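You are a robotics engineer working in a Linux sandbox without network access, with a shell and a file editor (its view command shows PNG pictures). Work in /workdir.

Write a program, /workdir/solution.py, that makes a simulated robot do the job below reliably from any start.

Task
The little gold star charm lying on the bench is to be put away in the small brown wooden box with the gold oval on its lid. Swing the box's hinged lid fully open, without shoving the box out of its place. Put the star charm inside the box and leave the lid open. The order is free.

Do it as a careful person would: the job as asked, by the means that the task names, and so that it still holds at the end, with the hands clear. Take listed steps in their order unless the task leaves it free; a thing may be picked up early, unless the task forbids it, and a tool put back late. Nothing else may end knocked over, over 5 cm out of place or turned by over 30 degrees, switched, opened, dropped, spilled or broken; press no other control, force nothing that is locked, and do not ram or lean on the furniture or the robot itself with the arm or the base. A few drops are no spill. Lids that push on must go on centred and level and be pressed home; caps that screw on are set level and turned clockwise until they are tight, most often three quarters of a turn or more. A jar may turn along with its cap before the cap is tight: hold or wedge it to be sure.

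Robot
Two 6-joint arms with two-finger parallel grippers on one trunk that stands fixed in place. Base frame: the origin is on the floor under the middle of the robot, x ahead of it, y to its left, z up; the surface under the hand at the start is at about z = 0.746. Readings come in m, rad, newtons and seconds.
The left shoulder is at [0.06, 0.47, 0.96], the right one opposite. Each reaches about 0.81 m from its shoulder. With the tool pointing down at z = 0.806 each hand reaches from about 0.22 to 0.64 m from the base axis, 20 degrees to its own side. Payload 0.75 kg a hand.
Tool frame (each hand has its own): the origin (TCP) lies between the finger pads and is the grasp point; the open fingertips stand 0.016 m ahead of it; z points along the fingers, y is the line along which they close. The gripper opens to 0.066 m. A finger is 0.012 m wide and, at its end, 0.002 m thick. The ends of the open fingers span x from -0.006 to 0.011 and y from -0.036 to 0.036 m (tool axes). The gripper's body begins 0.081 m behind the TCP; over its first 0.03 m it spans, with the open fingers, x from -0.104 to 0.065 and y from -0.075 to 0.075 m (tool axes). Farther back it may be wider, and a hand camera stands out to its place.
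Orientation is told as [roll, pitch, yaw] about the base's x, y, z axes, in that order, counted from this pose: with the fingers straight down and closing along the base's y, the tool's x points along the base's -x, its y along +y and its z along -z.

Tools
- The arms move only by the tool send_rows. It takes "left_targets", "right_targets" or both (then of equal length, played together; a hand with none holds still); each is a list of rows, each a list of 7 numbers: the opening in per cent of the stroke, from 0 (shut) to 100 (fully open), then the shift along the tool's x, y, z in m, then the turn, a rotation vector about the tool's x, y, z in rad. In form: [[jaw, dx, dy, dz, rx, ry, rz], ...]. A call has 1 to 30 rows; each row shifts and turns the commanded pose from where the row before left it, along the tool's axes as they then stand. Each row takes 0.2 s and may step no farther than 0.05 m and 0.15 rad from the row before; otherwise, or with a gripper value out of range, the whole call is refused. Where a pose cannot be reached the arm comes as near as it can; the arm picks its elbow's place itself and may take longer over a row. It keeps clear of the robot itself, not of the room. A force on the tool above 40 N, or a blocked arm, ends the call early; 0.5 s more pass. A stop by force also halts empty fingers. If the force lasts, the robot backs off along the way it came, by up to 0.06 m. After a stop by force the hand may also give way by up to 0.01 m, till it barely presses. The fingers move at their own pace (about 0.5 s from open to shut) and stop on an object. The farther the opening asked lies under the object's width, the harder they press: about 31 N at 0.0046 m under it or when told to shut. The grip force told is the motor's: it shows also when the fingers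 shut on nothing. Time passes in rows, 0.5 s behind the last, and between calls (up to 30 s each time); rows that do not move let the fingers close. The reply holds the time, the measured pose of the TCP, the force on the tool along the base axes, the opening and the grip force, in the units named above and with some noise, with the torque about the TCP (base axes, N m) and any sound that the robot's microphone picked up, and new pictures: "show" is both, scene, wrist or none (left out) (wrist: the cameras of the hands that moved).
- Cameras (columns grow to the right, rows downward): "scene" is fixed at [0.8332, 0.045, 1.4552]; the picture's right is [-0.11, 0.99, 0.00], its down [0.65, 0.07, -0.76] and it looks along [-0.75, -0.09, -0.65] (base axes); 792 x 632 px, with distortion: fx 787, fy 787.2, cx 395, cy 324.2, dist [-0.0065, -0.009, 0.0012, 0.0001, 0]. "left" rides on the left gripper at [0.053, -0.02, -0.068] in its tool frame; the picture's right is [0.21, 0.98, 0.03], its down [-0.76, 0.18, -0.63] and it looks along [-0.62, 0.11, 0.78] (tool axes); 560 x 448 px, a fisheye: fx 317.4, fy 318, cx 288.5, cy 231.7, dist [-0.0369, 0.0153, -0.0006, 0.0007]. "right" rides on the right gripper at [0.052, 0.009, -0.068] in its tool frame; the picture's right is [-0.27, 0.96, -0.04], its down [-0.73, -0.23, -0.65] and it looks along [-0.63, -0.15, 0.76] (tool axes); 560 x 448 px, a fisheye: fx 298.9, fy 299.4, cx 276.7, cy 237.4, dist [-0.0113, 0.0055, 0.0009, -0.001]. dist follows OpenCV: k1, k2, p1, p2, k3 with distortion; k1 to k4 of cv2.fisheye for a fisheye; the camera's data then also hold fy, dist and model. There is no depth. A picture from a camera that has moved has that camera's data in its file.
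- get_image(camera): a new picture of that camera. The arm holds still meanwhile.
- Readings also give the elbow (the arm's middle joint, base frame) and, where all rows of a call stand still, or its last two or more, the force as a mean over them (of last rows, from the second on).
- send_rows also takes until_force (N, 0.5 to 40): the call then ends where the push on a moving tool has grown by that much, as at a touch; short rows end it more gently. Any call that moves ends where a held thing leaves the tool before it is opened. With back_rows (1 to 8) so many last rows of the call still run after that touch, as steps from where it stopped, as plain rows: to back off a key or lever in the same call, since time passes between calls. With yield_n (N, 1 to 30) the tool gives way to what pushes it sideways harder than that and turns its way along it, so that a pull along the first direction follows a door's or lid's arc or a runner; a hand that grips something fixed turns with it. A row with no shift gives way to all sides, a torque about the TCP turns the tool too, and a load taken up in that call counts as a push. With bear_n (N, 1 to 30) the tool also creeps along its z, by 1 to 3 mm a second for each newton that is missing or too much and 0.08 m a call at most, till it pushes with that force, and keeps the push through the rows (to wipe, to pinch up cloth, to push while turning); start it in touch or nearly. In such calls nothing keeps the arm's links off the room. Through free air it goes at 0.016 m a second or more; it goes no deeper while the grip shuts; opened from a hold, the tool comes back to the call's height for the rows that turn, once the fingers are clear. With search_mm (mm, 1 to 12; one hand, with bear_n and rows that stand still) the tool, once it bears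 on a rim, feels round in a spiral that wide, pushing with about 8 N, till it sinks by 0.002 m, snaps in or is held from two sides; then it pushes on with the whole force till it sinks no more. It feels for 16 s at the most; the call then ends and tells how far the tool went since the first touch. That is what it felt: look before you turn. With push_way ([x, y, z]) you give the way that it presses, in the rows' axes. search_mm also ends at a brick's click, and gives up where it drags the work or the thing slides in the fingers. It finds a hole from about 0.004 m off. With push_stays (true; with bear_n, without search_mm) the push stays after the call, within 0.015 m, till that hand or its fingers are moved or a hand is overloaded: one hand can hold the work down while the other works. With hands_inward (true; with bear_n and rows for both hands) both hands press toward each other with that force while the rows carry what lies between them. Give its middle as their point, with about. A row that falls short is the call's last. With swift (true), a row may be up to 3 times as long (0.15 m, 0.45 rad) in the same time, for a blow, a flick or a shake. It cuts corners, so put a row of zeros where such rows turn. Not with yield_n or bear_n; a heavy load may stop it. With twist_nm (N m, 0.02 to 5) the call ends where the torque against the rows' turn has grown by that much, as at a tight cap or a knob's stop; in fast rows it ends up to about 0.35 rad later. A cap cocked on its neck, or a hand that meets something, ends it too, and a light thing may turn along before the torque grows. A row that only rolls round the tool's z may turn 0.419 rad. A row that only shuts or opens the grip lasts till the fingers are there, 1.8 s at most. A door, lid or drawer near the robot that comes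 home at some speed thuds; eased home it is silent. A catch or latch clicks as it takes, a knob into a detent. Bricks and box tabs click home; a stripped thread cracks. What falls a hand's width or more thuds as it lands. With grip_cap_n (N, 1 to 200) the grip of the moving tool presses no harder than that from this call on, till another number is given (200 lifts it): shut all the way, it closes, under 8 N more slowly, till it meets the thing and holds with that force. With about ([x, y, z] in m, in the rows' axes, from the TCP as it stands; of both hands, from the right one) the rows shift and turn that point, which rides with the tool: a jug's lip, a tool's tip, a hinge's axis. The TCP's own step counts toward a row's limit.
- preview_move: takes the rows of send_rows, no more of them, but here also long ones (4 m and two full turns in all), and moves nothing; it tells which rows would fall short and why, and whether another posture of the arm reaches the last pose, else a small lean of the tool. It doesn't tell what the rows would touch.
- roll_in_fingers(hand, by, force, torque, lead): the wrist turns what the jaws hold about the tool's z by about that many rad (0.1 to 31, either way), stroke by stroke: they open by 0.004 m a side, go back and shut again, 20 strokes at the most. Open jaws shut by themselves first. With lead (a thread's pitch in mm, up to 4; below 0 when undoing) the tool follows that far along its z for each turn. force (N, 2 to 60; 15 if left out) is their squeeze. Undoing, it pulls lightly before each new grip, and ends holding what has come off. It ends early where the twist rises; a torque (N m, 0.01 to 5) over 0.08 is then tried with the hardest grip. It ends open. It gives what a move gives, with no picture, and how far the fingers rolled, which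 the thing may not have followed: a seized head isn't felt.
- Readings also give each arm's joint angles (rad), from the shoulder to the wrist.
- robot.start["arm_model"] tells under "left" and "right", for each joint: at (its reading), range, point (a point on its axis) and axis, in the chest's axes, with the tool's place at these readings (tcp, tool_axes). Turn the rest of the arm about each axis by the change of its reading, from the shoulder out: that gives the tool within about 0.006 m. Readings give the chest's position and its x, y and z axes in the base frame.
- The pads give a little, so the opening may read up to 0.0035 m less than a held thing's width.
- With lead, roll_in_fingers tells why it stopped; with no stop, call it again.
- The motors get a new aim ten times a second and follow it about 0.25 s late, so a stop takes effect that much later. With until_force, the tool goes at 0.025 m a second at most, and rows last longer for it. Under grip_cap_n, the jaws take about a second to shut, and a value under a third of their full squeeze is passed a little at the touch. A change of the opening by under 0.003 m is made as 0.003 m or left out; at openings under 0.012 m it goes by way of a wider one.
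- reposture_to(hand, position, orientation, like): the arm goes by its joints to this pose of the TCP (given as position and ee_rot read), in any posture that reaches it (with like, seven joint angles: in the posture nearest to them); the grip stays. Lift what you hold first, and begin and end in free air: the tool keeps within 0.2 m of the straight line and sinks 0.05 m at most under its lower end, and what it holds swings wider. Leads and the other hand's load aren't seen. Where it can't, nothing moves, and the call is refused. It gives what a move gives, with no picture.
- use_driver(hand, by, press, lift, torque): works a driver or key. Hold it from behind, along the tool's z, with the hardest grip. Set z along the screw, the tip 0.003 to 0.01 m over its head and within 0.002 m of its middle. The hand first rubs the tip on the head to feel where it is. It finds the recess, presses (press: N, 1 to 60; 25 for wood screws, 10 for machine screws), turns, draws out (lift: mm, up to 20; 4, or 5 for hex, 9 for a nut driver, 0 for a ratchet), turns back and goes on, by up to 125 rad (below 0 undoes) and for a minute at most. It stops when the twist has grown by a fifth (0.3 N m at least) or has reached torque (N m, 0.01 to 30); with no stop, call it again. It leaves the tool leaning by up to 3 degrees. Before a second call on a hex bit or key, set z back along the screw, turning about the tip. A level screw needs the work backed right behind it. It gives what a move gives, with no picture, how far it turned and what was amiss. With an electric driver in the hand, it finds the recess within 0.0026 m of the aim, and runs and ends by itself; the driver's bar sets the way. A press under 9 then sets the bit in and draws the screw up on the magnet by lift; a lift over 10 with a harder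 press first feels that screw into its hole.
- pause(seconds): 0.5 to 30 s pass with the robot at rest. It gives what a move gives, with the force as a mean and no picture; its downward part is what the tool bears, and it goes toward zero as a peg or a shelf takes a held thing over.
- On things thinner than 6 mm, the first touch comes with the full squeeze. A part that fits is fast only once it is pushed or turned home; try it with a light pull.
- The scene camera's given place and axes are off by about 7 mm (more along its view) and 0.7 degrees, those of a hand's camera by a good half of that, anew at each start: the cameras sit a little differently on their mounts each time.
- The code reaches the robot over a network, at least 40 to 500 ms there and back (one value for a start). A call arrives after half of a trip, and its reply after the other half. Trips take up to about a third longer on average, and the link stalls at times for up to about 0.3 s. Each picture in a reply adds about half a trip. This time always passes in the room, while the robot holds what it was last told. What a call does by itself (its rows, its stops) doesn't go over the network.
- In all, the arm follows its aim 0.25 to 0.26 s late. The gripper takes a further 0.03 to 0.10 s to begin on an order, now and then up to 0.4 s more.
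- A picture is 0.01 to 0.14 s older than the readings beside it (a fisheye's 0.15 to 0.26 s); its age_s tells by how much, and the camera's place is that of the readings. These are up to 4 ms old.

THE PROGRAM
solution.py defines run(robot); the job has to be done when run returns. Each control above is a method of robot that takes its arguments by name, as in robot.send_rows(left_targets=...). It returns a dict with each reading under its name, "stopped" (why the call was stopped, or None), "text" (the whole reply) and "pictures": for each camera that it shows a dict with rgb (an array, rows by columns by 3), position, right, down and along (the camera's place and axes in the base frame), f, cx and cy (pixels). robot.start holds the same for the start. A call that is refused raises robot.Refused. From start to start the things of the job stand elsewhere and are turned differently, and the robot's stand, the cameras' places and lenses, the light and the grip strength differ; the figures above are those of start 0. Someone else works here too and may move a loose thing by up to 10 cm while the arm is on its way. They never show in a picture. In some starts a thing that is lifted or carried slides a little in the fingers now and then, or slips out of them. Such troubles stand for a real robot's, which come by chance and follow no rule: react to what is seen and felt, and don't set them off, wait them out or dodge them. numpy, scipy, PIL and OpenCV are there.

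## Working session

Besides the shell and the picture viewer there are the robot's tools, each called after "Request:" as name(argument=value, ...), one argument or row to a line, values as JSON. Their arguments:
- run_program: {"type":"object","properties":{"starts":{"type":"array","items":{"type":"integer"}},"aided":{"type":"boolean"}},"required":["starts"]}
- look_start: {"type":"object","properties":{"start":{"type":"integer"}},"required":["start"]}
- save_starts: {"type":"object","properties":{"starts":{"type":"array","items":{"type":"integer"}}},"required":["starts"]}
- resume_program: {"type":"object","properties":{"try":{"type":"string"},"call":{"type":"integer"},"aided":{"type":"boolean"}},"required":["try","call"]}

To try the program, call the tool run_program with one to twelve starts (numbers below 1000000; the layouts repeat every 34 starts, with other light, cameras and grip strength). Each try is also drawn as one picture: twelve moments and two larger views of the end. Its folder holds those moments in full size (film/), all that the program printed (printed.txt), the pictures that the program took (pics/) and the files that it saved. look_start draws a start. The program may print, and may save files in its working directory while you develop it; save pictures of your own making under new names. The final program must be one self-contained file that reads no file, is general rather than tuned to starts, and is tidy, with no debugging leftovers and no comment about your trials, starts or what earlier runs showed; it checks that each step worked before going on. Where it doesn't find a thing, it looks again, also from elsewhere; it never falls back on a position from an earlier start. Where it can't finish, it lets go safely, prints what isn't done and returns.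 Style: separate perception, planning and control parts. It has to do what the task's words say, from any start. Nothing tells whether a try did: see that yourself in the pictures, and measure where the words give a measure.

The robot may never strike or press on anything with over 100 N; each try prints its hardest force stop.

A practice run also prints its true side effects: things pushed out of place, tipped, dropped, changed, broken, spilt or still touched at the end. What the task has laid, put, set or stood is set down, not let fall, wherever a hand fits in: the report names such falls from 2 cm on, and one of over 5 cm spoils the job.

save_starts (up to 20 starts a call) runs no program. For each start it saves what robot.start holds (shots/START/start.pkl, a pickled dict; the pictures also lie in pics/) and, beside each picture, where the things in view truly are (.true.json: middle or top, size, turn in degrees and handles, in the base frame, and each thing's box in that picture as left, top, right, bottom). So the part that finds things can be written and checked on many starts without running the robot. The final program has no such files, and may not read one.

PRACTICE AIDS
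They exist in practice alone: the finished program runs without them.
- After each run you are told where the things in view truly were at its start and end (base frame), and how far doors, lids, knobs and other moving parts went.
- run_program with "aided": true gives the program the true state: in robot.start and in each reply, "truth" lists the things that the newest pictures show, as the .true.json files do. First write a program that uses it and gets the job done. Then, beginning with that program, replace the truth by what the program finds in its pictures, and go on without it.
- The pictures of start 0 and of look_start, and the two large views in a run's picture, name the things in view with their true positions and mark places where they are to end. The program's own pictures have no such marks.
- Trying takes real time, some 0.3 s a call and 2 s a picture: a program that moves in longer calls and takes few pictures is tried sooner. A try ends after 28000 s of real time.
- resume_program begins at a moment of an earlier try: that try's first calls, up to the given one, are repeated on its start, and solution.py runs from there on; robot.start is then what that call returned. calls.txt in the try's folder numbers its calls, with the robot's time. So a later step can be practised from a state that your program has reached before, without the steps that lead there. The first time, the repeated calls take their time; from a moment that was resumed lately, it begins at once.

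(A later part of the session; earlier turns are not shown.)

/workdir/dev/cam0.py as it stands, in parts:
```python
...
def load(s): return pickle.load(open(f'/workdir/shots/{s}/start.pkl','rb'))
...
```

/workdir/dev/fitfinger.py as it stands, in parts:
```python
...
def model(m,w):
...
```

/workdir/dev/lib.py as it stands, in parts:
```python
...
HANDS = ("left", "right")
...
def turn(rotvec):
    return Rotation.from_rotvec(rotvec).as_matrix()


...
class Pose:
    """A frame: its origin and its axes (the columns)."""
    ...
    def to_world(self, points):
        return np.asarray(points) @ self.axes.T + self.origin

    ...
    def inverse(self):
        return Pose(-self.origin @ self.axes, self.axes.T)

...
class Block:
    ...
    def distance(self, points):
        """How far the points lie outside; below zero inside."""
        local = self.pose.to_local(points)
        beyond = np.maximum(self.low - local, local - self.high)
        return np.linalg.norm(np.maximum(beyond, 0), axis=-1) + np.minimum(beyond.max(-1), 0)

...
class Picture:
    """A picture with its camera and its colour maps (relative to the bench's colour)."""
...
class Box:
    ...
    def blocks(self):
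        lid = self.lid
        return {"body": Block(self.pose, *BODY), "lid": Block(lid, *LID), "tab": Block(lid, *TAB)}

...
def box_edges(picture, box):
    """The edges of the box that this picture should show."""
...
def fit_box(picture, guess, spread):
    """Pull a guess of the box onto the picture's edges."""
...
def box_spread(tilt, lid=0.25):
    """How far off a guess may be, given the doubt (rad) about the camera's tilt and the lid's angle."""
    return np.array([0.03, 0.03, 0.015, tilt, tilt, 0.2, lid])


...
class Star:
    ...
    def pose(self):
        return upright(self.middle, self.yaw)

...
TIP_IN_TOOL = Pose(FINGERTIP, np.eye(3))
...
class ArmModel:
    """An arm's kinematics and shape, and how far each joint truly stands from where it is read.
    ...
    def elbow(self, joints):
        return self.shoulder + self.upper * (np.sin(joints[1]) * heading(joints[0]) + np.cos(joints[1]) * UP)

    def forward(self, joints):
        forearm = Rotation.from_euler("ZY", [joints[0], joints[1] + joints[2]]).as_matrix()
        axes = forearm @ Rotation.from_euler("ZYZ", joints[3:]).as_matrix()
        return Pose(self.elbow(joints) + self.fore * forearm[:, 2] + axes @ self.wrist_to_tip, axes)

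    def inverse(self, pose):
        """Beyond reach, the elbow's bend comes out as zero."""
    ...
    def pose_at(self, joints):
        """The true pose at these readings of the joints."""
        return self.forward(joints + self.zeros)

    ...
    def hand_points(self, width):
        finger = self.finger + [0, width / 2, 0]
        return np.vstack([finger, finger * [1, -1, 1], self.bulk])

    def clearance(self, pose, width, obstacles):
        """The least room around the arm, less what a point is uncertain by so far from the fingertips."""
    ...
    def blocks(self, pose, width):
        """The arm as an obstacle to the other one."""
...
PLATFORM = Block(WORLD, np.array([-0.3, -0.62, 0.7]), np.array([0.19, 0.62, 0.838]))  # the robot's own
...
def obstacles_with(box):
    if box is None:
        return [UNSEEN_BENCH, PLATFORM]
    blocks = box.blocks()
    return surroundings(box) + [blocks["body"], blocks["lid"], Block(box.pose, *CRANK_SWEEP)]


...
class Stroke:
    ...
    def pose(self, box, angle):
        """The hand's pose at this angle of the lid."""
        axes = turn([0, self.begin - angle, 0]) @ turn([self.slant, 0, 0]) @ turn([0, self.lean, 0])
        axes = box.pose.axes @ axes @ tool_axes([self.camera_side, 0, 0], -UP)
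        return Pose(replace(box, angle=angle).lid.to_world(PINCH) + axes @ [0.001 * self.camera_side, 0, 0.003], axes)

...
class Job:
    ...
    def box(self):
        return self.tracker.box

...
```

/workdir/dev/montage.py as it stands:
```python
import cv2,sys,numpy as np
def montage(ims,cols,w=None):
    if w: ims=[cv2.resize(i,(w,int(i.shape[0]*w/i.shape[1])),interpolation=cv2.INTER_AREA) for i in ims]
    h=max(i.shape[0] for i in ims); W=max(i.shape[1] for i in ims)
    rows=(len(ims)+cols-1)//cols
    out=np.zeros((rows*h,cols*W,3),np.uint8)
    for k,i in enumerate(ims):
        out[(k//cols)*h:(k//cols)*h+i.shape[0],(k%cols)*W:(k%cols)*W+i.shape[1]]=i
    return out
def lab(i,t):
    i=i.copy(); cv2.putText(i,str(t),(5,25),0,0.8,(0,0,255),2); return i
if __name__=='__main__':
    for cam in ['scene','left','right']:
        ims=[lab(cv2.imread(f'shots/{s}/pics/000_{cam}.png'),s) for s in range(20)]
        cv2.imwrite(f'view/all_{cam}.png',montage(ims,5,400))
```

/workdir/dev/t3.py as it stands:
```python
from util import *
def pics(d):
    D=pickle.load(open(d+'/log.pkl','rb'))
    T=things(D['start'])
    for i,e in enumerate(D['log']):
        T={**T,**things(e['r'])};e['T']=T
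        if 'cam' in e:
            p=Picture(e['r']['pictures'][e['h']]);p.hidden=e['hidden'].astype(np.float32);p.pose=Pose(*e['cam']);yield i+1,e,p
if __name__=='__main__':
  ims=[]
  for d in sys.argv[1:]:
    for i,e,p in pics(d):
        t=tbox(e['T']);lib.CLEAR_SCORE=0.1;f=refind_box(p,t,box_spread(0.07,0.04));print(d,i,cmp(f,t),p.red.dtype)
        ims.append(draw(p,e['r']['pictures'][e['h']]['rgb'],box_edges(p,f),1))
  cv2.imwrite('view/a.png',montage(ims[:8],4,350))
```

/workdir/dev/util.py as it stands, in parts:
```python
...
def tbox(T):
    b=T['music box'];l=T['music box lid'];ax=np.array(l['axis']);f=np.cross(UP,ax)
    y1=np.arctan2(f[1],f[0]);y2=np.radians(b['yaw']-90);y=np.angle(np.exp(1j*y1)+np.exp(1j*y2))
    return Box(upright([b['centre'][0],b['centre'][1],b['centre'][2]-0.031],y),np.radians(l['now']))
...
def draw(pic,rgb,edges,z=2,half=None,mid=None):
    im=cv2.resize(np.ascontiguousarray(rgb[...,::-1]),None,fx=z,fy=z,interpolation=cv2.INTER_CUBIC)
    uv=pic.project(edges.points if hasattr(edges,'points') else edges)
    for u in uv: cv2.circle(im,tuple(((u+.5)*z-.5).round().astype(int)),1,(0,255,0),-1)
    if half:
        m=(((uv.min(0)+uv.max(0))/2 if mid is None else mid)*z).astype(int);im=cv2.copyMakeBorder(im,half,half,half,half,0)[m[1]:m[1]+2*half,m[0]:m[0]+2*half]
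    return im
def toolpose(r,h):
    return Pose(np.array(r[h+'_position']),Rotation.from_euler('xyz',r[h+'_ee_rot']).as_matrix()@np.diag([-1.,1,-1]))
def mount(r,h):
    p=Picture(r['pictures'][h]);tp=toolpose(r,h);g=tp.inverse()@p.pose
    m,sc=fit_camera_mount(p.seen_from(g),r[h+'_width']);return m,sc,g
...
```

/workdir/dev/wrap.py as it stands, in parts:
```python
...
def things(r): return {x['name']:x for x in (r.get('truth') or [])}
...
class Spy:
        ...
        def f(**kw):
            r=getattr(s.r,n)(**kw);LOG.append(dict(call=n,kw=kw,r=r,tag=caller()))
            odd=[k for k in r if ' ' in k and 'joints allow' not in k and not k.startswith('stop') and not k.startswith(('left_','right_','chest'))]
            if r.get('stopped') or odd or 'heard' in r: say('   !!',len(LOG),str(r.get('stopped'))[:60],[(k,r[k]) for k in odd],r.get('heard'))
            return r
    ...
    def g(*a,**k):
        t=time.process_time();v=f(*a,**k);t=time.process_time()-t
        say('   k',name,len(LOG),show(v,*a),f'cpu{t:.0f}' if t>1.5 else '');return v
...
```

```bash
cd /workdir; cat src/21_plan.py
```

```text
# ---- what is in the way

WORLD = Pose(np.zeros(3), np.eye(3))
PLATFORM = Block(WORLD, np.array([-0.3, -0.62, 0.7]), np.array([0.19, 0.62, 0.838]))  # the robot's own
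UNSEEN_BENCH = Block(WORLD, np.array([0.15, -2, 0]), np.array([2, 2, BENCH_Z + 0.16]))
CRANK_SWEEP = np.array([0.04, -0.024, 0.006]), np.array([0.078, 0.024, 0.04])
CRANK = [(np.array([0.04, -0.005, 0.024]), np.array([0.059, 0.022, 0.035])),  # its axle and arm, and its knob
         (np.array([0.052, 0.011, 0.018]), np.array([0.078, 0.024, 0.036]))]


def surroundings(box):
    bench = Block(WORLD, np.array([0.15, -2, 0]), np.array([2, 2, box.pose.origin[2]]))
    return [bench, PLATFORM]


def obstacles_with(box):
    if box is None:
        return [UNSEEN_BENCH, PLATFORM]
    blocks = box.blocks()
    return surroundings(box) + [blocks["body"], blocks["lid"], Block(box.pose, *CRANK_SWEEP)]


def crowding(clearance, wanted):
    return np.inf if clearance < 0 else 3 * max(0.0, 1 - clearance / wanted) ** 2


def lowness(model, pose, box):
    """A cost for a hand that hangs low over the bench's back, where other things stand."""
    x, _, z = (pose.to_world(model.bulk) - box.pose.origin[2] * UP).T
    return 3 * (np.clip((x - 0.38) / 0.08, 0, 1) * np.clip((0.15 - z) / 0.06, 0, None) ** 2).max()


def cramping(model, pose, width, box):
    return lowness(model, pose, box) + crowding(model.clearance(pose, width, surroundings(box)), 0.02)


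def cheapest(options, rough_cost, extra_cost):
    """The option whose two costs add up least, and that sum; the extra one is slow to work out."""
    best, least = None, np.inf
    for cost, option in sorted(((rough_cost(o), o) for o in options), key=lambda pair: pair[0]):
        if cost >= least:
            break
        cost += extra_cost(option)
        if cost < least:
            best, least = option, cost
    return best, least


def leaning_axes(leans, headings=12, rolls=8):
    """Tool axes that point down with these leans, all around and rolled every way."""
    for lean in leans:
        for way, roll in itertools.product(range(headings if lean else 1), range(rolls)):
            yield (turn(lean * heading(2 * np.pi * way / headings))
                   @ tool_axes(heading(2 * np.pi * roll / rolls), -UP))


def lean_of(pose):
    return float(np.arccos(np.clip(-pose.axes[2, 2], -1, 1)))


# ---- ways through the air

DETOURS = np.array([[0, -1, 0, 0, 0.3, 0], [0, -1.3, 0.9, 0, 0.3, 0]])  # of the joints: upward, and up and inward


def rest_pose(model):
    side = np.sign(model.shoulder[1])
    return Pose(np.array([0.37, 0.44 * side, BENCH_Z + 0.29]), tool_axes([-1, 0, 0], -UP))


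def plan_view(model, target, distance, side, obstacles):
    """A pose whose fingers point at the target from this far, so that the camera sees it from about this side."""
    poses = (backed_off(Pose(target, axes), distance) for axes in leaning_axes((0, 0.2, 0.4, 0.6, 0.8)))

    def effort(pose):
        slant = np.linalg.norm(unit(pose.to_world(model.eye) - target) - unit(side))
        return model.strain(pose) + 1.5 * lean_of(pose) ** 2 + 5 * slant ** 2 + 0.3 * pose.axes[0, 0]

    return cheapest(poses, effort, lambda pose: crowding(model.clearance(pose, STROKE, obstacles) - 0.01, 0.03))[0]


def plan_front_view(models, box):
    """A hand and its pose from which the camera looks into the seam under the lid's front edge."""
    poses = [Pose(box.tab - axes @ [-aside, 0, ahead], axes) for axes in leaning_axes((0, 0.2, 0.4, 0.6), rolls=12)
             for aside, ahead in ((0.0, 0.05), (0.04, 0.04))]

    def effort(option):
        model, pose = models[option[0]], option[1]
        facing = unit(pose.to_world(model.eye) - box.tab) @ box.front
        return model.strain(pose) + lean_of(pose) ** 2 + 150 * (facing - 0.63) ** 2

    def tightness(option):
        model, pose = models[option[0]], option[1]
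        return lowness(model, pose, box) + crowding(model.clearance(pose, STROKE, obstacles_with(box)) - 0.005, 0.025)

    return cheapest(itertools.product(models, poses), effort, tightness)[0]


def plan_route(model, start, goal, width, obstacles):
    """Joint angles that lead from one pose to another, arching around what is in the way; None if none do."""
    a, b = model.joints_for(start), model.joints_for(goal)
    share = np.linspace(0, 1, int(np.abs(b - a).max() / 0.08) + 10)[1:, None]
    wanted = min(0.03, *(model.clearance(pose, width, obstacles) - 0.003 for pose in (start, goal)))
    best, most = None, min(wanted, 0.0) - 0.002
    for detour, size in itertools.product(DETOURS, (0, 0.08, 0.16, 0.28, 0.42)):
        way = a + share * (b - a) + size * np.sqrt(np.abs(np.sin(np.pi * share))) * detour
        if size and min(model.leeway(joints).min() for joints in way) < 0:
            continue
        clearance = min(model.clearance(model.pose_at(joints), width, obstacles) for joints in way)
        if clearance >= wanted:
            return way
        if clearance > most:
            best, most = way, clearance
    return best


# ---- the lid

PINCH = np.array([0.0915, 0.0, 0.002])  # in the lid's frame
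TAB_OPENING = 0.036
APPROACH = 0.04
WALL_TOUCH = np.array([0.037, 0.06, 0.045])  # in the box's frame
MOST_TWIST = 0.17
STRADDLE_LEANS = (-0.25, -0.15, -0.07, 0.0, 0.12, 0.22)
HOLDING_FORCE = 25


@dataclass(frozen=True)
class Stroke:
    """A pinch on the tab's two sides, with which the hand turns along with the lid for a stretch."""
    hand: str
    camera_side: int  # 1: the camera is on the box's front side
    slant: float      # the hand's lean along the hinge ...
    lean: float       # ... and toward the box's front, as it takes the tab
    begin: float      # the lid's angles
    end: float

    def pose(self, box, angle):
        """The hand's pose at this angle of the lid."""
        axes = turn([0, self.begin - angle, 0]) @ turn([self.slant, 0, 0]) @ turn([0, self.lean, 0])
        axes = box.pose.axes @ axes @ tool_axes([self.camera_side, 0, 0], -UP)
        return Pose(replace(box, angle=angle).lid.to_world(PINCH) + axes @ [0.001 * self.camera_side, 0, 0.003], axes)

    def awkwardness(self):
        """Slanted jaws hold worse, and fingers square to the lid may graze its front edge."""
        return 25 * self.slant ** 2 + 12 * max(0.0, 0.5 - self.lean - self.begin) ** 2 + 0.5 * (self.camera_side < 0)


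def strokes(hands, begin, ends):
    leans = [lean for lean in np.arange(-0.3, 1.06, 0.125) if 0.15 < lean + begin < 2.2]
    for hand, side, slant, lean, end in itertools.product(hands, (1, -1), (0, -0.15, 0.15, -0.3, 0.3), leans, ends):
        yield Stroke(hand, side, slant, lean, begin, end)


def plan_stroke(models, box, poses):
    """The next stroke toward the lid's stop: a long one, by a hand that has little to turn from its pose."""
    way = FULLY_OPEN - box.angle

    def stages(stroke):
        on_arc = [stroke.pose(box, angle) for angle in np.linspace(stroke.begin, stroke.end, 4)]
        return on_arc + [backed_off(on_arc[0], APPROACH), backed_off(on_arc[-1], APPROACH)]

    def effort(stroke):
        to_turn = np.linalg.norm(rotvec_of(poses[stroke.hand].axes.T @ stroke.pose(box, box.angle).axes))
        return (max(models[stroke.hand].strain(pose) + lean_of(pose) ** 2 for pose in stages(stroke))
                + stroke.awkwardness() + 0.7 * way / (stroke.end - stroke.begin) + 0.1 * to_turn)

    def tightness(stroke):
        return max(cramping(models[stroke.hand], pose, TAB_OPENING, box) for pose in stages(stroke))

    return cheapest(strokes(models, box.angle, box.angle + way / np.array([1, 2, 3, 5])), effort, tightness)[0]


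@dataclass(frozen=True)
class Straddle:
    """A wide grip with one finger on the tab and the other's tip on a side wall of the box.

    Twisting it lifts the lid out of its catch, with no pull on the box. The fingers' ends are too close
    together for it, so they reach well below the tab, which thus meets a wider gap.
    """
    hand: str
    camera_side: int
    wall: int    # the side of the box, along its y
    lean: float  # of the fingers' rear edges, toward the box's front

    def pose(self, box, entered=1.0, aside=0.0, up=0.0):
        """The hand's pose in the grip; or swung in only by a share, with the wall's finger aside and up from there."""
        rear = 2 if self.camera_side > 0 else 1
        stand_off = 0.0079 + max(-0.028 * self.lean, 0.006 * self.lean)  # keeps the tab's finger off the box's front
        swing, upright_edge = entered * stand_off / STROKE - 0.01, np.arctan(abs(FINGER_FLARE[rear, 0])) + 0.02
        axes = Rotation.from_euler("ZXY", [self.wall * swing, self.wall * (0.09 - 2 * up), upright_edge]).as_matrix()
        axes = turn([0, self.lean, 0]) @ axes @ tool_axes([self.camera_side, 0, 0], -UP)
        corner = finger_section(STROKE, -self.wall * self.camera_side, 0)[rear] - FINGERTIP
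        out = (1 - entered) * stand_off + 0.0036 * (1 - entered) ** 2
        place = (WALL_TOUCH + [out, aside, up + 0.03 * self.lean]) * [1, self.wall, 1]
        return box.pose @ Pose(place - axes @ corner, axes)

    def before_box(self, box, up):
        return self.pose(box, 0.0, -0.002 - 0.2 * min(up, 0.03), up)

    def way_in(self, box):
        """The one finger comes to lean on the tab, then the other swings in around the box's corner."""
        return [self.pose(box, 0.0, 0.0035), self.pose(box, 0.5, 0.0035), self.pose(box, 1.0, 0.0025)]

    def axis(self, box):
        return -self.wall * box.front

    def wall_finger(self, pose):
        return pose.to_world([0, -self.wall * self.camera_side * STROKE / 2, 0])

    def twisted(self, box, pose, angle):
        return pose.turned_about(self.wall_finger(pose), angle * self.axis(box))

    def twist_of(self, pose):
        """How far the tab's finger has been turned up above the other."""
        return np.arcsin(self.wall * self.camera_side * pose.axes[2, 1])

    def swung_out(self, box, pose):
        """Turned about the tab till the other finger is off the wall."""
        return pose.turned_about(box.tab, min(-0.15, 0.4 * self.lean - 0.15) * self.wall * UP)

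    def way_out(self, box, pose):
        """From wherever the grip has got to: off the wall, off the tab, and up."""
        drift = pose.to_world(self.pose(box).to_local(box.tab)) - box.tab
        off_wall = self.way_in(box)[0].shifted(level(drift) + max(drift[2], 0.002) * UP)
        away = 0.012 * box.front - 0.007 * self.wall * box.side
        above = self.before_box(box, 0.055).shifted(level(drift) + away / 3)
        return [off_wall, off_wall.shifted(away + 0.003 * UP), above]


@dataclass(frozen=True)
class Hold:
    """Shut fingertips set on the lid just in front of the hinge, where pressing holds the box but not the lid."""
    hand: str
    axes: np.ndarray
    end: int  # of the hinge, along the box's y

    def pose(self, box):
        corners = (np.vstack([finger_section(0, side, 0) for side in (-1, 1)]) - FINGERTIP) @ self.axes.T
        lowest = np.average(corners, axis=0, weights=np.exp(-corners[:, 2] / 0.0005))
        return Pose(box.lid.to_world([0.006, 0.05 * self.end, LID[1][2]]) - lowest, self.axes)


def firmest_press(joints):
    """The most force (N) to press down with, such that friction on top of it stays under the robot's limit."""
    friction = 8 + 10 / np.sin(joints[2] / 2 + 1e-6)
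    return float(np.sqrt(np.clip((FORCE_LIMIT - 2) ** 2 - friction ** 2, 0, HOLDING_FORCE ** 2)))


def straddle_options(model, box, wall):
    """The straddles that this arm can make, each with its cost."""
    for side, lean in itertools.product((1, -1), STRADDLE_LEANS):
        straddle = Straddle(model.hand, side, wall, lean)
        pose = straddle.pose(box)
        stages = [straddle.before_box(box, APPROACH), pose, straddle.twisted(box, pose, MOST_TWIST)]
        strain = max(map(model.strain, stages))
        if np.isfinite(strain):
            stretch = max(0.0, STRETCHED - model.joints_for(pose)[2])
            awkwardness = 100 * stretch ** 2 + 12 * abs(lean) + 40 * lean ** 2
            yield strain + awkwardness + cramping(model, pose, STROKE, box), straddle


def hold_options(model, box, end):
    """The holds that this arm can make, each with its cost."""
    for axes in leaning_axes((0, 0.2, 0.4, 0.6, 0.8, 1.0)):
        hold = Hold(model.hand, axes, end)
        pose = hold.pose(box)
        strain = max(model.strain(pose), model.strain(pose.shifted(APPROACH * UP)))
        if np.isfinite(strain):
            weakness = HOLDING_FORCE - firmest_press(model.joints_for(pose))
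            yield strain + lean_of(pose) ** 2 + 0.4 * weakness + cramping(model, pose, 0, box), hold


def plan_unlatch(models, box):
    """A straddle for one hand and a hold for the other, clear of each other; None if there are none."""
    pairs, bulk = [], {}
    for twister, wall in itertools.product(HANDS, (1, -1)):
        twists = list(straddle_options(models[twister], box, wall))
        bulk.update({straddle: models[twister].blocks(straddle.pose(box), STROKE) for _, straddle in twists})
        pairs += itertools.product(twists, hold_options(models[other_hand(twister)], box, -wall) if twists else [])

    def closeness(pair):
        (_, straddle), (_, hold) = pair
        return crowding(models[hold.hand].clearance(hold.pose(box), 0, bulk[straddle]), 0.025)

    pair, _ = cheapest(pairs, lambda pair: pair[0][0] + pair[1][0], closeness)
    return pair and (pair[0][1], pair[1][1])
```

```bash
cd /workdir; cat dev/wrap.py | head -70; grep '!!' runs/054_start150/out.txt | cut -c1-200
```

```text
# ------------------------------------------------ development wrapper
import pickle,traceback,sys,time
LOG=[];OUT=open('out.txt','w');ARMS={}
np.set_printoptions(suppress=True,linewidth=220,precision=1)
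def say(*a): print(*a,file=OUT,flush=True)
def things(r): return {x['name']:x for x in (r.get('truth') or [])}
def tstr(r):
    T=things(r);ex=''
    if 'music box lid' in T: ex+=f" lid {T['music box lid']['now']}"
    if 'music box' in T: ex+=f" box {T['music box']['centre']} {T['music box']['yaw']} t{T['music box']['tilt']}"
    if 'star charm' in T: ex+=f" star {T['star charm']['centre']} t{T['star charm']['tilt']}"
    return ex
def caller():
    n=[];f=sys._getframe(2)
    while f and f.f_code.co_name not in('run','main','real_run'):
        if f.f_code.co_name not in ('_play','_send','follow','dsend','dfollow'): n.append(f.f_code.co_name)
        f=f.f_back
    return '<'.join(n[:3])
class Spy:
    def __init__(s,r): s.r=r;s.start=r.start;s.Refused=r.Refused
    def __getattr__(s,n):
        def f(**kw):
            r=getattr(s.r,n)(**kw);LOG.append(dict(call=n,kw=kw,r=r,tag=caller()))
            odd=[k for k in r if ' ' in k and 'joints allow' not in k and not k.startswith('stop') and not k.startswith(('left_','right_','chest'))]
            if r.get('stopped') or odd or 'heard' in r: say('   !!',len(LOG),str(r.get('stopped'))[:60],[(k,r[k]) for k in odd],r.get('heard'))
            return r
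        return f
_s,_f,_l=Arm._send,Arm.follow,Arm.look
def dsend(s,aims,**kw):
    ok=_s(s,aims,**kw);e=LOG[-1];e.update(h=s.hand,aim=s.aim,q=s.joints,pose=(s.pose.origin,s.pose.axes));r=e['r']
    g=s.__dict__.pop('goal',None)
    say(len(LOG),s.hand[0],e['tag'],'at',s.pose.origin*1e3,'' if g is None else f'miss {(s.model.forward(s.joints).origin-s.model.forward(g).origin)*1e3}','w',round(s.width*1e3,1),'F',np.array(r[s.hand+'_force']).round(0),tstr(r))
    return ok
def dfollow(s,route,free=True): s.goal=route[-1];return _f(s,route,free)
def dlook(s,*a,**k):
    p=_l(s,*a,**k);LOG[-1].update(h=s.hand,cam=(p.pose.origin,p.pose.axes),mount=(s.camera.origin,s.camera.axes),width=s.width,hidden=p.hidden.astype(bool),pose=(s.pose.origin,s.pose.axes));return p
Arm._send,Arm.follow,Arm.look=dsend,dfollow,dlook
_u=BoxTracker.update
def dupd(s,hand,joints,b):
    box=s.box;_u(s,hand,joints,b)
    say('   sight',len(LOG),hand,round(b.score,2),(b.pose.origin-box.pose.origin)*1e3,np.degrees(rotvec_of(b.pose.axes@box.pose.axes.T)),'lid',np.degrees(b.angle).round(1),'box',s.box.pose.origin*1e3,np.degrees(s.box.yaw).round(1),tstr(LOG[-1]['r']))
    LOG[-1]['box']=(b.pose.origin,b.pose.axes,b.angle)
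BoxTracker.update=dupd
def spy_on(owner,name,show):
    f=owner[name] if isinstance(owner,dict) else getattr(owner,name)
    def g(*a,**k):
        t=time.process_time();v=f(*a,**k);t=time.process_time()-t
        say('   k',name,len(LOG),show(v,*a),f'cpu{t:.0f}' if t>1.5 else '');return v
    owner.__setitem__(name,g) if isinstance(owner,dict) else setattr(owner,name,g)
spy_on(Job,'tab_height',lambda v,j,a:f"{v*1e3:.1f} w {a.width*1e3:.1f} tq {a.torque@j.box.front:.1f} Fz {a.load[2]:.0f} {tstr(LOG[-1]['r'])}")
spy_on(globals(),'plan_stroke',lambda v,*a:v)
spy_on(globals(),'plan_unlatch',lambda v,*a:v and v[0])
spy_on(globals(),'plan_grip',lambda v,*a:v)
spy_on(globals(),'plan_relay',lambda v,*a:v)
spy_on(globals(),'star_in_box',lambda v,*a:v)
spy_on(globals(),'slit_depth',lambda v,p,b:f"{v:.2f} facing {unit(p.pose.origin-b.tab)@b.front:.2f} a {np.degrees(b.angle):.1f} {tstr(LOG[-1]['r'])}")
spy_on(globals(),'refind_star',lambda v,p,s:v and f"{v.middle*1e3} d {(v.middle-s.middle)[:2]*1e3} {np.degrees(v.yaw-s.yaw):.0f} {v.score:.2f}")
spy_on(Job,'locate_star',lambda v,j:j.star and f"{j.star.middle*1e3} {j.star.score:.2f}")
spy_on(Job,'pick_star',lambda v,j:f"w {j.arms[j.grip.hand].width*1e3:.1f}")
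_fb=fit_box
def fit_box(p,g,s):
    b=_fb(p,g,s)
    if sys._getframe(1).f_code.co_name=='carry_lid': say('   k held',len(LOG),f'{b.score:.2f} guess {np.degrees(g.angle):.1f} seen {np.degrees(b.angle):.1f}',tstr(LOG[-1]['r']))
    return b
_si=Setback.__init__
def dsi(s,*a): _si(s,*a);say('   !! Setback',len(LOG),*a)
Setback.__init__=dsi
real_run=run
   !! 37 stopped in row 6 (left hand): the force on the tool passed i [] None
   !! Setback 137 the star is not in sight
```

```bash
cd /workdir; cat > dev/rt.py <<'E'
from util import *
def setup(d,call):
    D=pickle.load(open(d+'/log.pkl','rb'));L=D['log'];e=L[call-1];h=e['h']
    T=things(D['start'])
    for x in L[:call-1]: T={**T,**things(x['r'])}
    M={}
    for hh in HANDS:
        m,_,_=mount(D['start'],hh);M[hh]=ArmModel(D['start'],hh,m.origin)
        last=[x for x in L[:call] if x.get('h')==hh and 'q' in x]
        if last: M[hh].zeros=M[hh].inverse(Pose(*last[-1]['pose']))-last[-1]['q']
    return D,L,e,h,T,M
if __name__=='__main__':
    d,call=sys.argv[1],int(sys.argv[2]);D,L,e,h,T,M=setup(d,call);model=M[h];box=tbox(T)
    prev=[x for x in L[:call-1] if x.get('h')==h and 'aim' in x][-1]
    tool=model.forward(prev['aim'])@TIP_IN_TOOL.inverse()
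    print('zeros',model.zeros)
    for row in e['kw'][h+'_targets']:
        tool=tool@Pose(np.array(row[1:4]),turn(row[4:]));q=model.inverse(tool@TIP_IN_TOOL);p=model.pose_at(q)
        pts=p.to_world(model.hand_points(0.044));dd=box.blocks()['lid'].distance(pts);k=dd.argmin()
        print(p.origin*1e3,q,'clr',round(1e3*model.clearance(p,0.044,obstacles_with(box))),'lid',round(dd[k]*1e3),'tab',round(box.blocks()['tab'].distance(pts).min()*1e3),model.hand_points(0.044)[k]*1e3)
E
python dev/rt.py runs/054_start150 132 | tail -16
```

```text
[ 453.5   206.54 1005.12] [-0.73  0.52  1.11  0.34  1.46 -0.81] clr 218 lid 224 tab 234 [ 35.8 -77.  -95. ]
[451.76 182.98 997.34] [-0.78  0.57  1.07  0.36  1.45 -0.86] clr 198 lid 204 tab 212 [ 35.8 -77.  -95. ]
[448.43 159.11 988.93] [-0.83  0.61  1.04  0.38  1.44 -0.92] clr 179 lid 185 tab 189 [ 35.8 -77.  -95. ]
[443.46 135.05 979.88] [-0.88  0.65  1.01  0.41  1.43 -0.97] clr 156 lid 161 tab 168 [ 57.57 -31.79 -70.83]
[436.81 110.94 970.18] [-0.93  0.7   0.97  0.43  1.42 -1.03] clr 133 lid 138 tab 145 [ 57.57 -31.79 -70.83]
[428.46  86.93 959.82] [-0.98  0.74  0.94  0.45  1.41 -1.09] clr 111 lid 116 tab 119 [ 57.57 -31.79 -70.83]
[418.38  63.16 948.79] [-1.03  0.79  0.9   0.48  1.4  -1.14] clr 92 lid 92 tab 93 [  7.96 -30.65 -15.  ]
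[406.57  39.78 937.07] [-1.07  0.83  0.87  0.5   1.39 -1.2 ] clr 68 lid 66 tab 66 [  6.97 -28.47 -10.  ]
[393.04  16.96 924.62] [-1.12  0.88  0.83  0.52  1.37 -1.25] clr 42 lid 40 tab 39 [  5.  -24.1   0. ]
[377.82  -5.14 911.42] [-1.17  0.93  0.8   0.55  1.36 -1.31] clr 19 lid 16 tab 13 [  5.  -24.1   0. ]
[360.95 -26.37 897.38] [-1.22  0.98  0.77  0.57  1.35 -1.36] clr 9 lid 7 tab 12 [ 5.  22.1  0. ]
[342.46 -46.54 882.38] [-1.27  1.03  0.73  0.6   1.34 -1.42] clr 7 lid 5 tab 37 [-6.68 26.29 -5.  ]
[322.42 -65.46 866.16] [-1.32  1.08  0.7   0.62  1.33 -1.47] clr 30 lid 30 tab 56 [-13.8   35.02 -25.  ]
[300.88 -82.87 847.97] [-1.37  1.13  0.66  0.64  1.31 -1.53] clr 39 lid 55 tab 82 [-19.14  41.58 -40.  ]
[277.64 -97.57 819.87] [-1.42  1.2   0.63  0.67  1.3  -1.58] clr 3 lid 82 tab 97 [-28.04  52.5  -65.  ]
[277.64 -97.57 819.87] [-1.42  1.2   0.63  0.67  1.3  -1.58] clr 3 lid 82 tab 97 [-28.04  52.5  -65.  ]
```

```bash
cd /workdir; tail -14 runs/054_start155/out.txt | cut -c1-200; echo; grep -e '!!' -e 'k plan' runs/054_start142/out.txt | cut -c1-260 | head -12; echo;  grep -e '!!' -e 'k plan' runs/054_start159/out.txt | cut -c1-260; cat > dev/q.py <<'E'
from rt import *
D=pickle.load(open(sys.argv[1]+'/log.pkl','rb'))
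n=0
for i,e in enumerate(D['log']):
    if 'out of reach' in e['r']['text']:
        t=e['r']['text'];print(i+1,e['tag'],[l for l in t.split('\n') if 'reach' in l or 'joint angles' in l]);n+=1
        if n>1: break
E
python dev/q.py runs/054_start142; python dev/q.py runs/054_start159
```

```text
107 l travel<travel<park at [ 369.3  439.1 1046.4] miss [-0.7 -1.   6.4] w 35.9 F [15. -2.  7.] 
   k locate_star 110 [253.3  48.7 753.7] 1.15 cpu2
   k plan_grip 110 None cpu2
   !! Setback 110 no hand reaches the star
   k locate_star 113 [253.3  48.7 753.7] 1.16 
   k plan_grip 113 None cpu2
   !! Setback 113 no hand reaches the star
   k locate_star 116 [253.3  48.7 753.7] 1.17 
   k plan_grip 116 None cpu2
   !! Setback 116 no hand reaches the star
   k locate_star 119 [253.3  48.7 753.7] 1.16 
   k plan_grip 119 None cpu2
   !! Setback 119 no hand reaches the star
cpu 23.6

   k plan_unlatch 14 Straddle(hand='left', camera_side=-1, wall=1, lean=0.0) 
   !! 42 None [('right hand out of reach, approached as far as the arm can', "row 1 (row 1: the arm would meet the robot's body; short by 0.003 m and 0.0 rad)")] None
   !! Setback 42 the right hand was stopped: out of reach
   k plan_unlatch 50 Straddle(hand='left', camera_side=-1, wall=1, lean=0.0) 
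   !! 82 None [('right hand out of reach, approached as far as the arm can', "row 1 (row 1: the arm would meet the robot's body; short by 0.015 m and 0.035 rad)")] None
   !! Setback 82 the right hand was stopped: out of reach
   k plan_unlatch 90 Straddle(hand='left', camera_side=-1, wall=1, lean=0.0) 
   !! 118 None [('right hand out of reach, approached as far as the arm can', "row 1 (row 1: the arm would meet the robot's body; short by 0.012 m and 0.017 rad)")] None
   !! Setback 118 the right hand was stopped: out of reach
   k plan_unlatch 126 Straddle(hand='left', camera_side=-1, wall=1, lean=0.0) 
   !! 156 None [('right hand out of reach, approached as far as the arm can', "row 1 (row 1: the arm would meet the robot's body; short by 0.016 m and 0.035 rad)")] None
   !! Setback 156 the right hand was stopped: out of reach

   k plan_unlatch 13 Straddle(hand='left', camera_side=-1, wall=-1, lean=0.0) 
   k plan_stroke 57 Stroke(hand='left', camera_side=1, slant=0, lean=np.float64(0.575), begin=np.float64(0.07383958690006051), end=np.float64(0.909584419447195)) 
   k plan_stroke 71 Stroke(hand='left', camera_side=1, slant=0, lean=np.float64(0.325), begin=np.float64(0.9040555516850636), end=np.float64(1.3246924018396966)) 
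   k plan_stroke 85 Stroke(hand='left', camera_side=1, slant=0, lean=np.float64(0.45), begin=np.float64(1.3414330435341668), end=np.float64(1.7453292519943295)) 
   k plan_grip 104 Grip(hand='right', corner=2, lean=np.float64(-0.15000000000000002), opening=0.044) cpu2
   !! 136 None [('right hand out of reach, approached as far as the arm can', "row 8 (row 8: the arm would meet the robot's body; short by 0.003 m and 0.0 rad)")] None
   !! Setback 136 the right hand was stopped: out of reach
   !! Setback 146 the box is not in sight
   !! Setback 153 the box is not in sight
   !! 163 stopped in row 1 (right hand): the held thing left the tool; [] thud
   !! Setback 163 the right hand was stopped: stopped in row 1 (right hand): the held thing left the tool; the commanded pose is now the measured one
   !! Setback 171 the star has slipped out
42 _ease_to<bear_down<press ['left_joint angles: [0.798, 0.679, 0.0, 1.463, -0.089, 1.26, 0.136]', 'right_joint angles: [1.316, 0.911, 0.0, 0.991, -0.248, 0.707, 2.231]', "right hand out of reach, approached as far as the arm can: row 1 (row 1: the arm would meet the robot's body; short by 0.003 m and 0.0 rad)"]
82 _ease_to<bear_down<press ['left_joint angles: [0.787, 0.653, 0.0, 1.501, -0.051, 1.248, 0.293]', 'right_joint angles: [1.321, 0.838, 0.0, 1.136, -0.271, 0.637, 2.272]', "right hand out of reach, approached as far as the arm can: row 1 (row 1: the arm would meet the robot's body; short by 0.015 m and 0.035 rad)"]
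136 glide<deliver_star<advance ['left_joint angles: [0.075, -0.185, 0.0, 1.784, 0.021, 1.592, 0.065]', 'right_joint angles: [1.428, 0.941, 0.0, 1.012, -0.545, 1.337, 1.869]', "right hand out of reach, approached as far as the arm can: row 8 (row 8: the arm would meet the robot's body; short by 0.003 m and 0.0 rad)"]
```

```bash
cd /workdir; grep -l "meet the robot" runs/0[3-5]*/out.txt | xargs -n1 dirname | tr '\n' ' '; cat > dev/q.py <<'E'
from rt import *
import re
def aims_of(L,call,model):
    e=L[call-1];h=model.hand;pe=[x for x in L[:call-1] if x['call']=='send_rows' and h+'_targets' in x['kw']][-1]
    tool=model.forward(pe['aim'])@TIP_IN_TOOL.inverse() if 'aim' in pe else toolpose(pe['r'],h)
    for row in e['kw'][h+'_targets']:
        tool=tool@Pose(np.array(row[1:4]),turn(row[4:]));yield tool@TIP_IN_TOOL
def dist(model,p,w):
    loc=model.hand_points(w);d=PLATFORM.distance(p.to_world(loc));k=d.argmin()
    links=np.linspace(p.to_world(-model.wrist_to_tip),model.elbow(model.inverse(p)),12)
    return f"hand {d[k]*1e3:.0f} at {(loc[k]*1e3).round()} world {(p.to_world(loc[k])*1e3).round()} link {PLATFORM.distance(links).min()*1e3:.0f} wrist {(links[0]*1e3).round()}"
if __name__=='__main__':
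 for d in sys.argv[1:]:
  D=pickle.load(open(d+'/log.pkl','rb'));L=D['log'];n=0
  M={h:ArmModel(D['start'],h,mount(D['start'],h)[0].origin) for h in HANDS}
  for i,e in enumerate(L):
    m=re.search(r"(left|right) hand out of reach.*?row (\d+): the arm would meet the robot's body; short by ([\d.]+) m",e['r']['text'])
    if m and n<5:
        h=m[1];P=list(aims_of(L,i+1,M[h]));n+=1
        print(d[5:],i+1,e['tag'][:22],m[3],dist(M[h],P[int(m[2])-1],e['r'][h+'_width']),'sunk',round(1e3*((toolpose(L[i-1]['r'],h)@TIP_IN_TOOL).origin[2]-P[int(m[2])-1].origin[2])))
E
python dev/q.py $(grep -l "meet the robot" runs/0[3-5]*/out.txt | xargs -n1 dirname); sed -n '/^3[4-9] /,/^4[5-6] /p' runs/054_start142/out.txt | cut -c1-170 | head -18
```

```text
runs/049_start69 runs/054_start142 runs/054_start159 049_start69 43 _ease_to<bear_down<pre 0.011 hand -14 at [-40.  77. -95.] world [168. -26. 824.] link 130 wrist [180. -59. 968.] sunk 19
054_start142 42 _ease_to<bear_down<pre 0.003 hand -18 at [ 17. -77. -95.] world [172.  78. 820.] link 124 wrist [204.  68. 961.] sunk 49
054_start142 82 _ease_to<bear_down<pre 0.015 hand 10 at [-21. -77. -95.] world [190.  44. 848.] link 155 wrist [191.  50. 993.] sunk 10
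054_start142 118 _ease_to<bear_down<pre 0.012 hand 11 at [ -2. -77. -95.] world [183.  61. 849.] link 153 wrist [198.  52. 991.] sunk 10
054_start142 156 _ease_to<bear_down<pre 0.016 hand 6 at [-21. -77. -95.] world [190.  43. 844.] link 150 wrist [193.  51. 988.] sunk 16
054_start142 195 _ease_to<bear_down<pre 0.013 hand 9 at [-21. -77. -95.] world [195.  47. 846.] link 152 wrist [197.  53. 990.] sunk 12
054_start159 136 glide<deliver_star<adv 0.003 hand -36 at [ 66.  -2. -67.] world [153.  65. 802.] link 127 wrist [140.  79. 965.] sunk 29
34 l set_jaws<take_straddle<unlatch at [378.1 171.  792.6]  w 65.1 F [  7. -10.  -1.]  lid -0.0 box [0.317, 0.182, 0.778] 45.0 t0 star [0.424, -0.153, 0.75] t0
   sight 35 left 0.83 [ 0.4  0.4 -0.2] [ 0.  -0.1  0.4] lid 0.0 box [325.  183.  753.7] -45.0  lid -0.0 box [0.317, 0.182, 0.778] 45.0 t0 star [0.424, -0.153, 0.75] t0
36 r glide<settle<holding_down at [261.7 176.9 830.6] miss [ 0.  -0.4 -2.9] w 0.0 F [-2. -9.  4.]  lid 0.0 box [0.317, 0.182, 0.778] 45.0 t0 star [0.424, -0.153, 0.75] t0
37 r glide<settle<holding_down at [260.5 176.9 829.4] miss [-1.2 -0.4 -4.2] w 0.0 F [ 5. 23. -5.]  lid 0.0 box [0.317, 0.182, 0.778] 45.0 t0 star [0.424, -0.153, 0.75] t0
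38 r glide<settle<holding_down at [260.9 177.8 833.2] miss [-0.7  0.4 -0.4] w 0.0 F [ 7. 29. -6.]  lid 0.0 box [0.317, 0.182, 0.778] 45.0 t0 star [0.424, -0.153, 0.75] t0
39 r glide<holding_down<__enter__ at [261.8 178.2 827.5] miss [0.3 1.  2.9] w 0.0 F [1. 4. 7.]  lid 0.0 box [0.317, 0.182, 0.778] 45.0 t0 star [0.424, -0.153, 0.75] t0
40 r _ease_to<bear_down<press at [262.1 178.1 827.4]  w 0.0 F [ 1.  4. 12.]  lid 0.0 box [0.317, 0.182, 0.778] 45.0 t0 star [0.424, -0.153, 0.75] t0
41 r _ease_to<bear_down<press at [262.2 176.3 827.4]  w 0.0 F [ -3. -10.  14.]  lid -0.0 box [0.317, 0.182, 0.778] 46.0 t0 star [0.424, -0.153, 0.75] t0
   !! 42 None [('right hand out of reach, approached as far as the arm can', "row 1 (row 1: the arm would meet the robot's body; short by 0.003 m and 0.0 rad)")] None
   !! Setback 42 the right hand was stopped: out of reach
43 l set_jaws<leave_straddle<recover at [378.4 171.5 792.8]  w 64.9 F [-0.  0.  1.]  lid -0.0 box [0.317, 0.182, 0.778] 46.0 t0 star [0.424, -0.153, 0.75] t0
44 l glide<leave_straddle<recover at [379.6 153.9 853.6] miss [ 1.  -1.4  0.3] w 65.8 F [ 4. -4. -7.]  lid -0.0 box [0.317, 0.181, 0.778] 46.0 t0 star [0.424, -0.153, 0.7
45 r glide<recover at [249.6 137.9 825.6] miss [  1.2 -14.4 -42.1] w 0.0 F [ 6. 24. -8.]  lid -0.0 box [0.306, 0.174, 0.778] 56.0 t0 star [0.424, -0.153, 0.75] t0
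```

```bash
cd /workdir; python - <<'E'
import pickle
L=pickle.load(open('runs/054_start142/log.pkl','rb'))['log']
print(L[41]['r']['text'][-700:]);print(len(L[41]['kw']['right_targets']))
E
grep -h "out of reach, appr" runs/0[3-5]*/out.txt | sed 's/.*row [0-9]*: //' | sed 's/short by.*//' | sort | uniq -c; sed -n '/^13[0-9] /,/^15[3-5] /p' runs/054_start159/out.txt | cut -c1-175 | sed 's/lid .* star/star/' | head -34; grep -rn "preview_move" dev/*.py | head -3; cat dev/plat.py | head -20
```

```text
8, 0.679, 0.0, 1.463, -0.089, 1.26, 0.136]
left_elbow: [0.224, 0.302, 1.156]
right_position: [0.2574, 0.1602, 0.8309]
right_ee_rot: [0.557, 0.114, -0.738]
right_force: [3.4, 17.8, 19.6]
right_wrist_torque: [-0.15, -0.04, -0.07]
right_width: 0.0
right_grasp_force: 18.3
right_joint angles: [1.316, 0.911, 0.0, 0.991, -0.248, 0.707, 2.231]
right_elbow: [0.1288, -0.2051, 1.0972]
right hand out of reach, approached as far as the arm can: row 1 (row 1: the arm would meet the robot's body; short by 0.003 m and 0.0 rad)
right joints allow a turn about the tool's z of: [0.0, -2.443]
chest position: [-0.0001, -0.0001, 0.9599]
chest axes: [[1.0, 0.0, 0.0001], [0.0, 1.0, 0.0001], [-0.0001, -0.0001, 1.0]]
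2
     51 joint 3, 5 at its end (1 is at the shoulder); 
     14 the arm would meet the robot's body; 
130 r glide<settle<<lambda> at [237.1  45.5 822.6] miss [ 0.1 -0.5 -0.8] w 24.4 F [0. 6. 5.]  star [0.226, 0.049, 0.824] t26
   sight 131 right 0.54 [-0.8  0.8  1.1] [ 0.1  0.1 -0.7] star [0.226, 0.049, 0.824] t26
132 r glide<settle<deliver_star at [243.3  44.3 814.2] miss [-2.1  0.5  5.8] w 24.4 F [-3.  1.  9.]  star [0.232, 0.048, 0.818] t15
133 r glide<settle<deliver_star at [246.1  42.3 804.3] miss [ 0.7 -1.4 -4. ] w 24.4 F [ -4. -20.   4.]  star [0.234, 0.046, 0.808] 
134 r glide<settle<deliver_star at [245.5  42.5 805.7] miss [ 0.1 -1.2 -2.7] w 24.4 F [ 1. -1. -9.]  star [0.234, 0.047, 0.809] t3
135 r glide<settle<deliver_star at [245.9  43.5 807.3] miss [ 0.6 -0.2 -1.1] w 24.4 F [ 4. 30. -5.]  star [0.234, 0.048, 0.811] t3
   !! 136 None [('right hand out of reach, approached as far as the arm can', "row 8 (row 8: the arm would meet the robot's body; short by 0.003 m and 0.0 rad)")] None
   !! Setback 136 the right hand was stopped: out of reach
137 r set_jaws<recover at [258.   39.7 792.4] miss [ 1.5 -0.   2.4] w 24.4 F [-0.  6.  7.]  star [0.247, 0.044, 0.796] t3
138 r glide<recover at [230.1  44.2 819.2] miss [ -2.   -4.8 -14.9] w 24.4 F [ 1. -3. -9.]  star [0.218, 0.048, 0.823] t4
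139 r travel<travel<home_in at [216.6  49.7 840.4] miss [ -1.9  -3.6 -12.6] w 24.4 F [ 1.  9. -7.]  star [0.204, 0.053, 0.844] t4
140 r limber<home_in<deliver_star at [208.   53.6 849.3] miss [-1.1 -1.  -3. ] w 24.4 F [ 1. -3. -9.]  star [0.196, 0.056, 0.853] t3
141 r limber<home_in<deliver_star at [215.9  51.3 843.3] miss [ -1.3  -3.  -12.2] w 24.4 F [ -3. -29.   1.]  star [0.204, 0.054, 0.84
142 r limber<home_in<deliver_star at [216.   48.5 838.7] miss [-1.2 -0.7 -0.7] w 24.4 F [ 2. 34. -4.]  star [0.204, 0.052, 0.842] t5
143 r limber<home_in<deliver_star at [216.2  48.9 839.2] miss [-0.4 -0.8 -1.2] w 24.4 F [ 3. 31. -3.]  star [0.204, 0.052, 0.843] t4
   sight 144 right 0.53 [-7.3 -1.2 -0.2] [ 0.1  0.1 -0.4] star [0.204, 0.052, 0.843] t4
145 r glide<settle<<lambda> at [228.9  45.5 822. ] miss [-1.5 -0.3 -1.3] w 24.4 F [1. 7. 5.]  star [0.216, 0.049, 0.826] t3
   !! Setback 146 the box is not in sight
147 r set_jaws<recover at [228.9  45.5 822. ]  w 24.4 F [1. 6. 5.]  star [0.216, 0.049, 0.826] t3
148 r glide<recover at [204.4  54.3 865.4] miss [ 0.4 -0.4  1.1] w 24.2 F [ 0. -2. -9.]  star [0.194, 0.057, 0.87] t4
152 r travel<travel<view_from_above at [307.7   7.  923.4] miss [ 0.1 -1.4  2.9] w 24.2 F [13. 23.  2.]  star [0.297, 0.011, 0.924] t
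   !! Setback 153 the box is not in sight
155 r travel<travel<park at [ 365.9 -441.5 1042.3] miss [-4.1 -1.5  2.2] w 24.2 F [15.  3.  4.]  star [0.367, -0.432, 1.045] t34
dev/e1.py:18:    print(robot.preview_move(left_targets=[[50,0,0,-0.1,0,0,0],[50,-0.4,0,0,0,0,0]]))
from util import *
np.set_printoptions(precision=3)
p=Picture(load(8)['pictures']['scene']);k=792/760
for z in (0.80,0.833,0.85):
    print(z,[p.on_level(np.array(u)*k,z) for u in [(737,258),(0,322),(597,200),(215,95),(0,100)]])
print([p.on_level(np.array((723,293))*k,z) for z in (0.77,0.783,0.8)], p.on_level(np.array((100,362))*k,0.75))
p=Picture(load(5)['pictures']['scene'])
for z in (0.80,0.833,0.85):
    print(z,[p.on_level((np.array(u)-[760,0])*k,z) for u in [(1148,40),(1268,604),(1238,75)]])
```

```bash
cd /workdir; cat > dev/fl.py <<'E'
from util import *
from t3 import pics
S=[]
for d in sorted(glob.glob('runs/04[5-9]*')+glob.glob('runs/05[02-9]*')):
    try: P=list(pics(d))
    except FileNotFoundError: continue
    for i,e,p in P:
        if 0.018<e['width']<0.03 and 'music box lid' in e['T'] and e['T']['music box lid']['now']>90:
            t=tbox(e['T'])
            if np.linalg.norm(e['pose'][0]-t.pose.origin)<0.15:
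                b=Box(Pose(*e['box'][:2]),e['box'][2]) if 'box' in e else None
                S.append(dict(d=d[5:],i=i,data=e['r']['pictures'][e['h']],hidden=e['hidden'],cam=e['cam'],box=b and e['box'],T=e['T']))
pickle.dump(S,open('dev/held.pkl','wb'));print(len(S))
E
python dev/fl.py; cat > dev/fl2.py <<'E'
from util import *
S=pickle.load(open('dev/held.pkl','rb'))
def pic(s):
    p=Picture(s['data']);p.hidden=s['hidden'].astype(np.float32);p.pose=Pose(*s['cam']);return p
def guess(s): return Box(Pose(*s['box'][:2]),s['box'][2]) if s['box'] else tbox(s['T'])
if __name__=='__main__':
    R=[]
    for s in S:
        p=pic(s);g=guess(s);f=fit_box(p,g,box_spread(0.012,0.02));R.append((round(f.score,2),len(box_edges(p,f).points),round(1e3*np.linalg.norm(f.pose.origin-g.pose.origin),1),s['d'],s['i'],s,f,p))
    R.sort(key=lambda r:r[0]);print([r[:5] for r in R[:10]]);print(np.percentile([r[0] for r in R],[10,50,90]),np.percentile([r[2] for r in R],[50,90,100]))
    cv2.imwrite('view/a.png',montage([draw(r[7],r[5]['data']['rgb'],box_edges(r[7],r[6]),1) for r in R[:8]],4,350))
E
python dev/fl2.py
```

```text
79
[(0.0, 18, np.float64(0.0), '052_start33', 74), (0.0, 19, np.float64(0.0), '053_start33', 63), (0.51, 127, np.float64(11.6), '054_start159', 146), (0.54, 129, np.float64(0.3), '054_start159', 131), (0.54, 131, np.float64(0.6), '054_start159', 144), (0.55, 133, np.float64(0.3), '045_start23', 145), (0.59, 141, np.float64(0.6), '045_start23', 143), (0.59, 121, np.float64(0.2), '050_start91', 140), (0.59, 141, np.float64(10.0), '054_start159', 151), (0.65, 136, np.float64(0.6), '050_start91', 138)]
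[0.59 0.81 0.85] [ 0.2   1.04 11.6 ]
```

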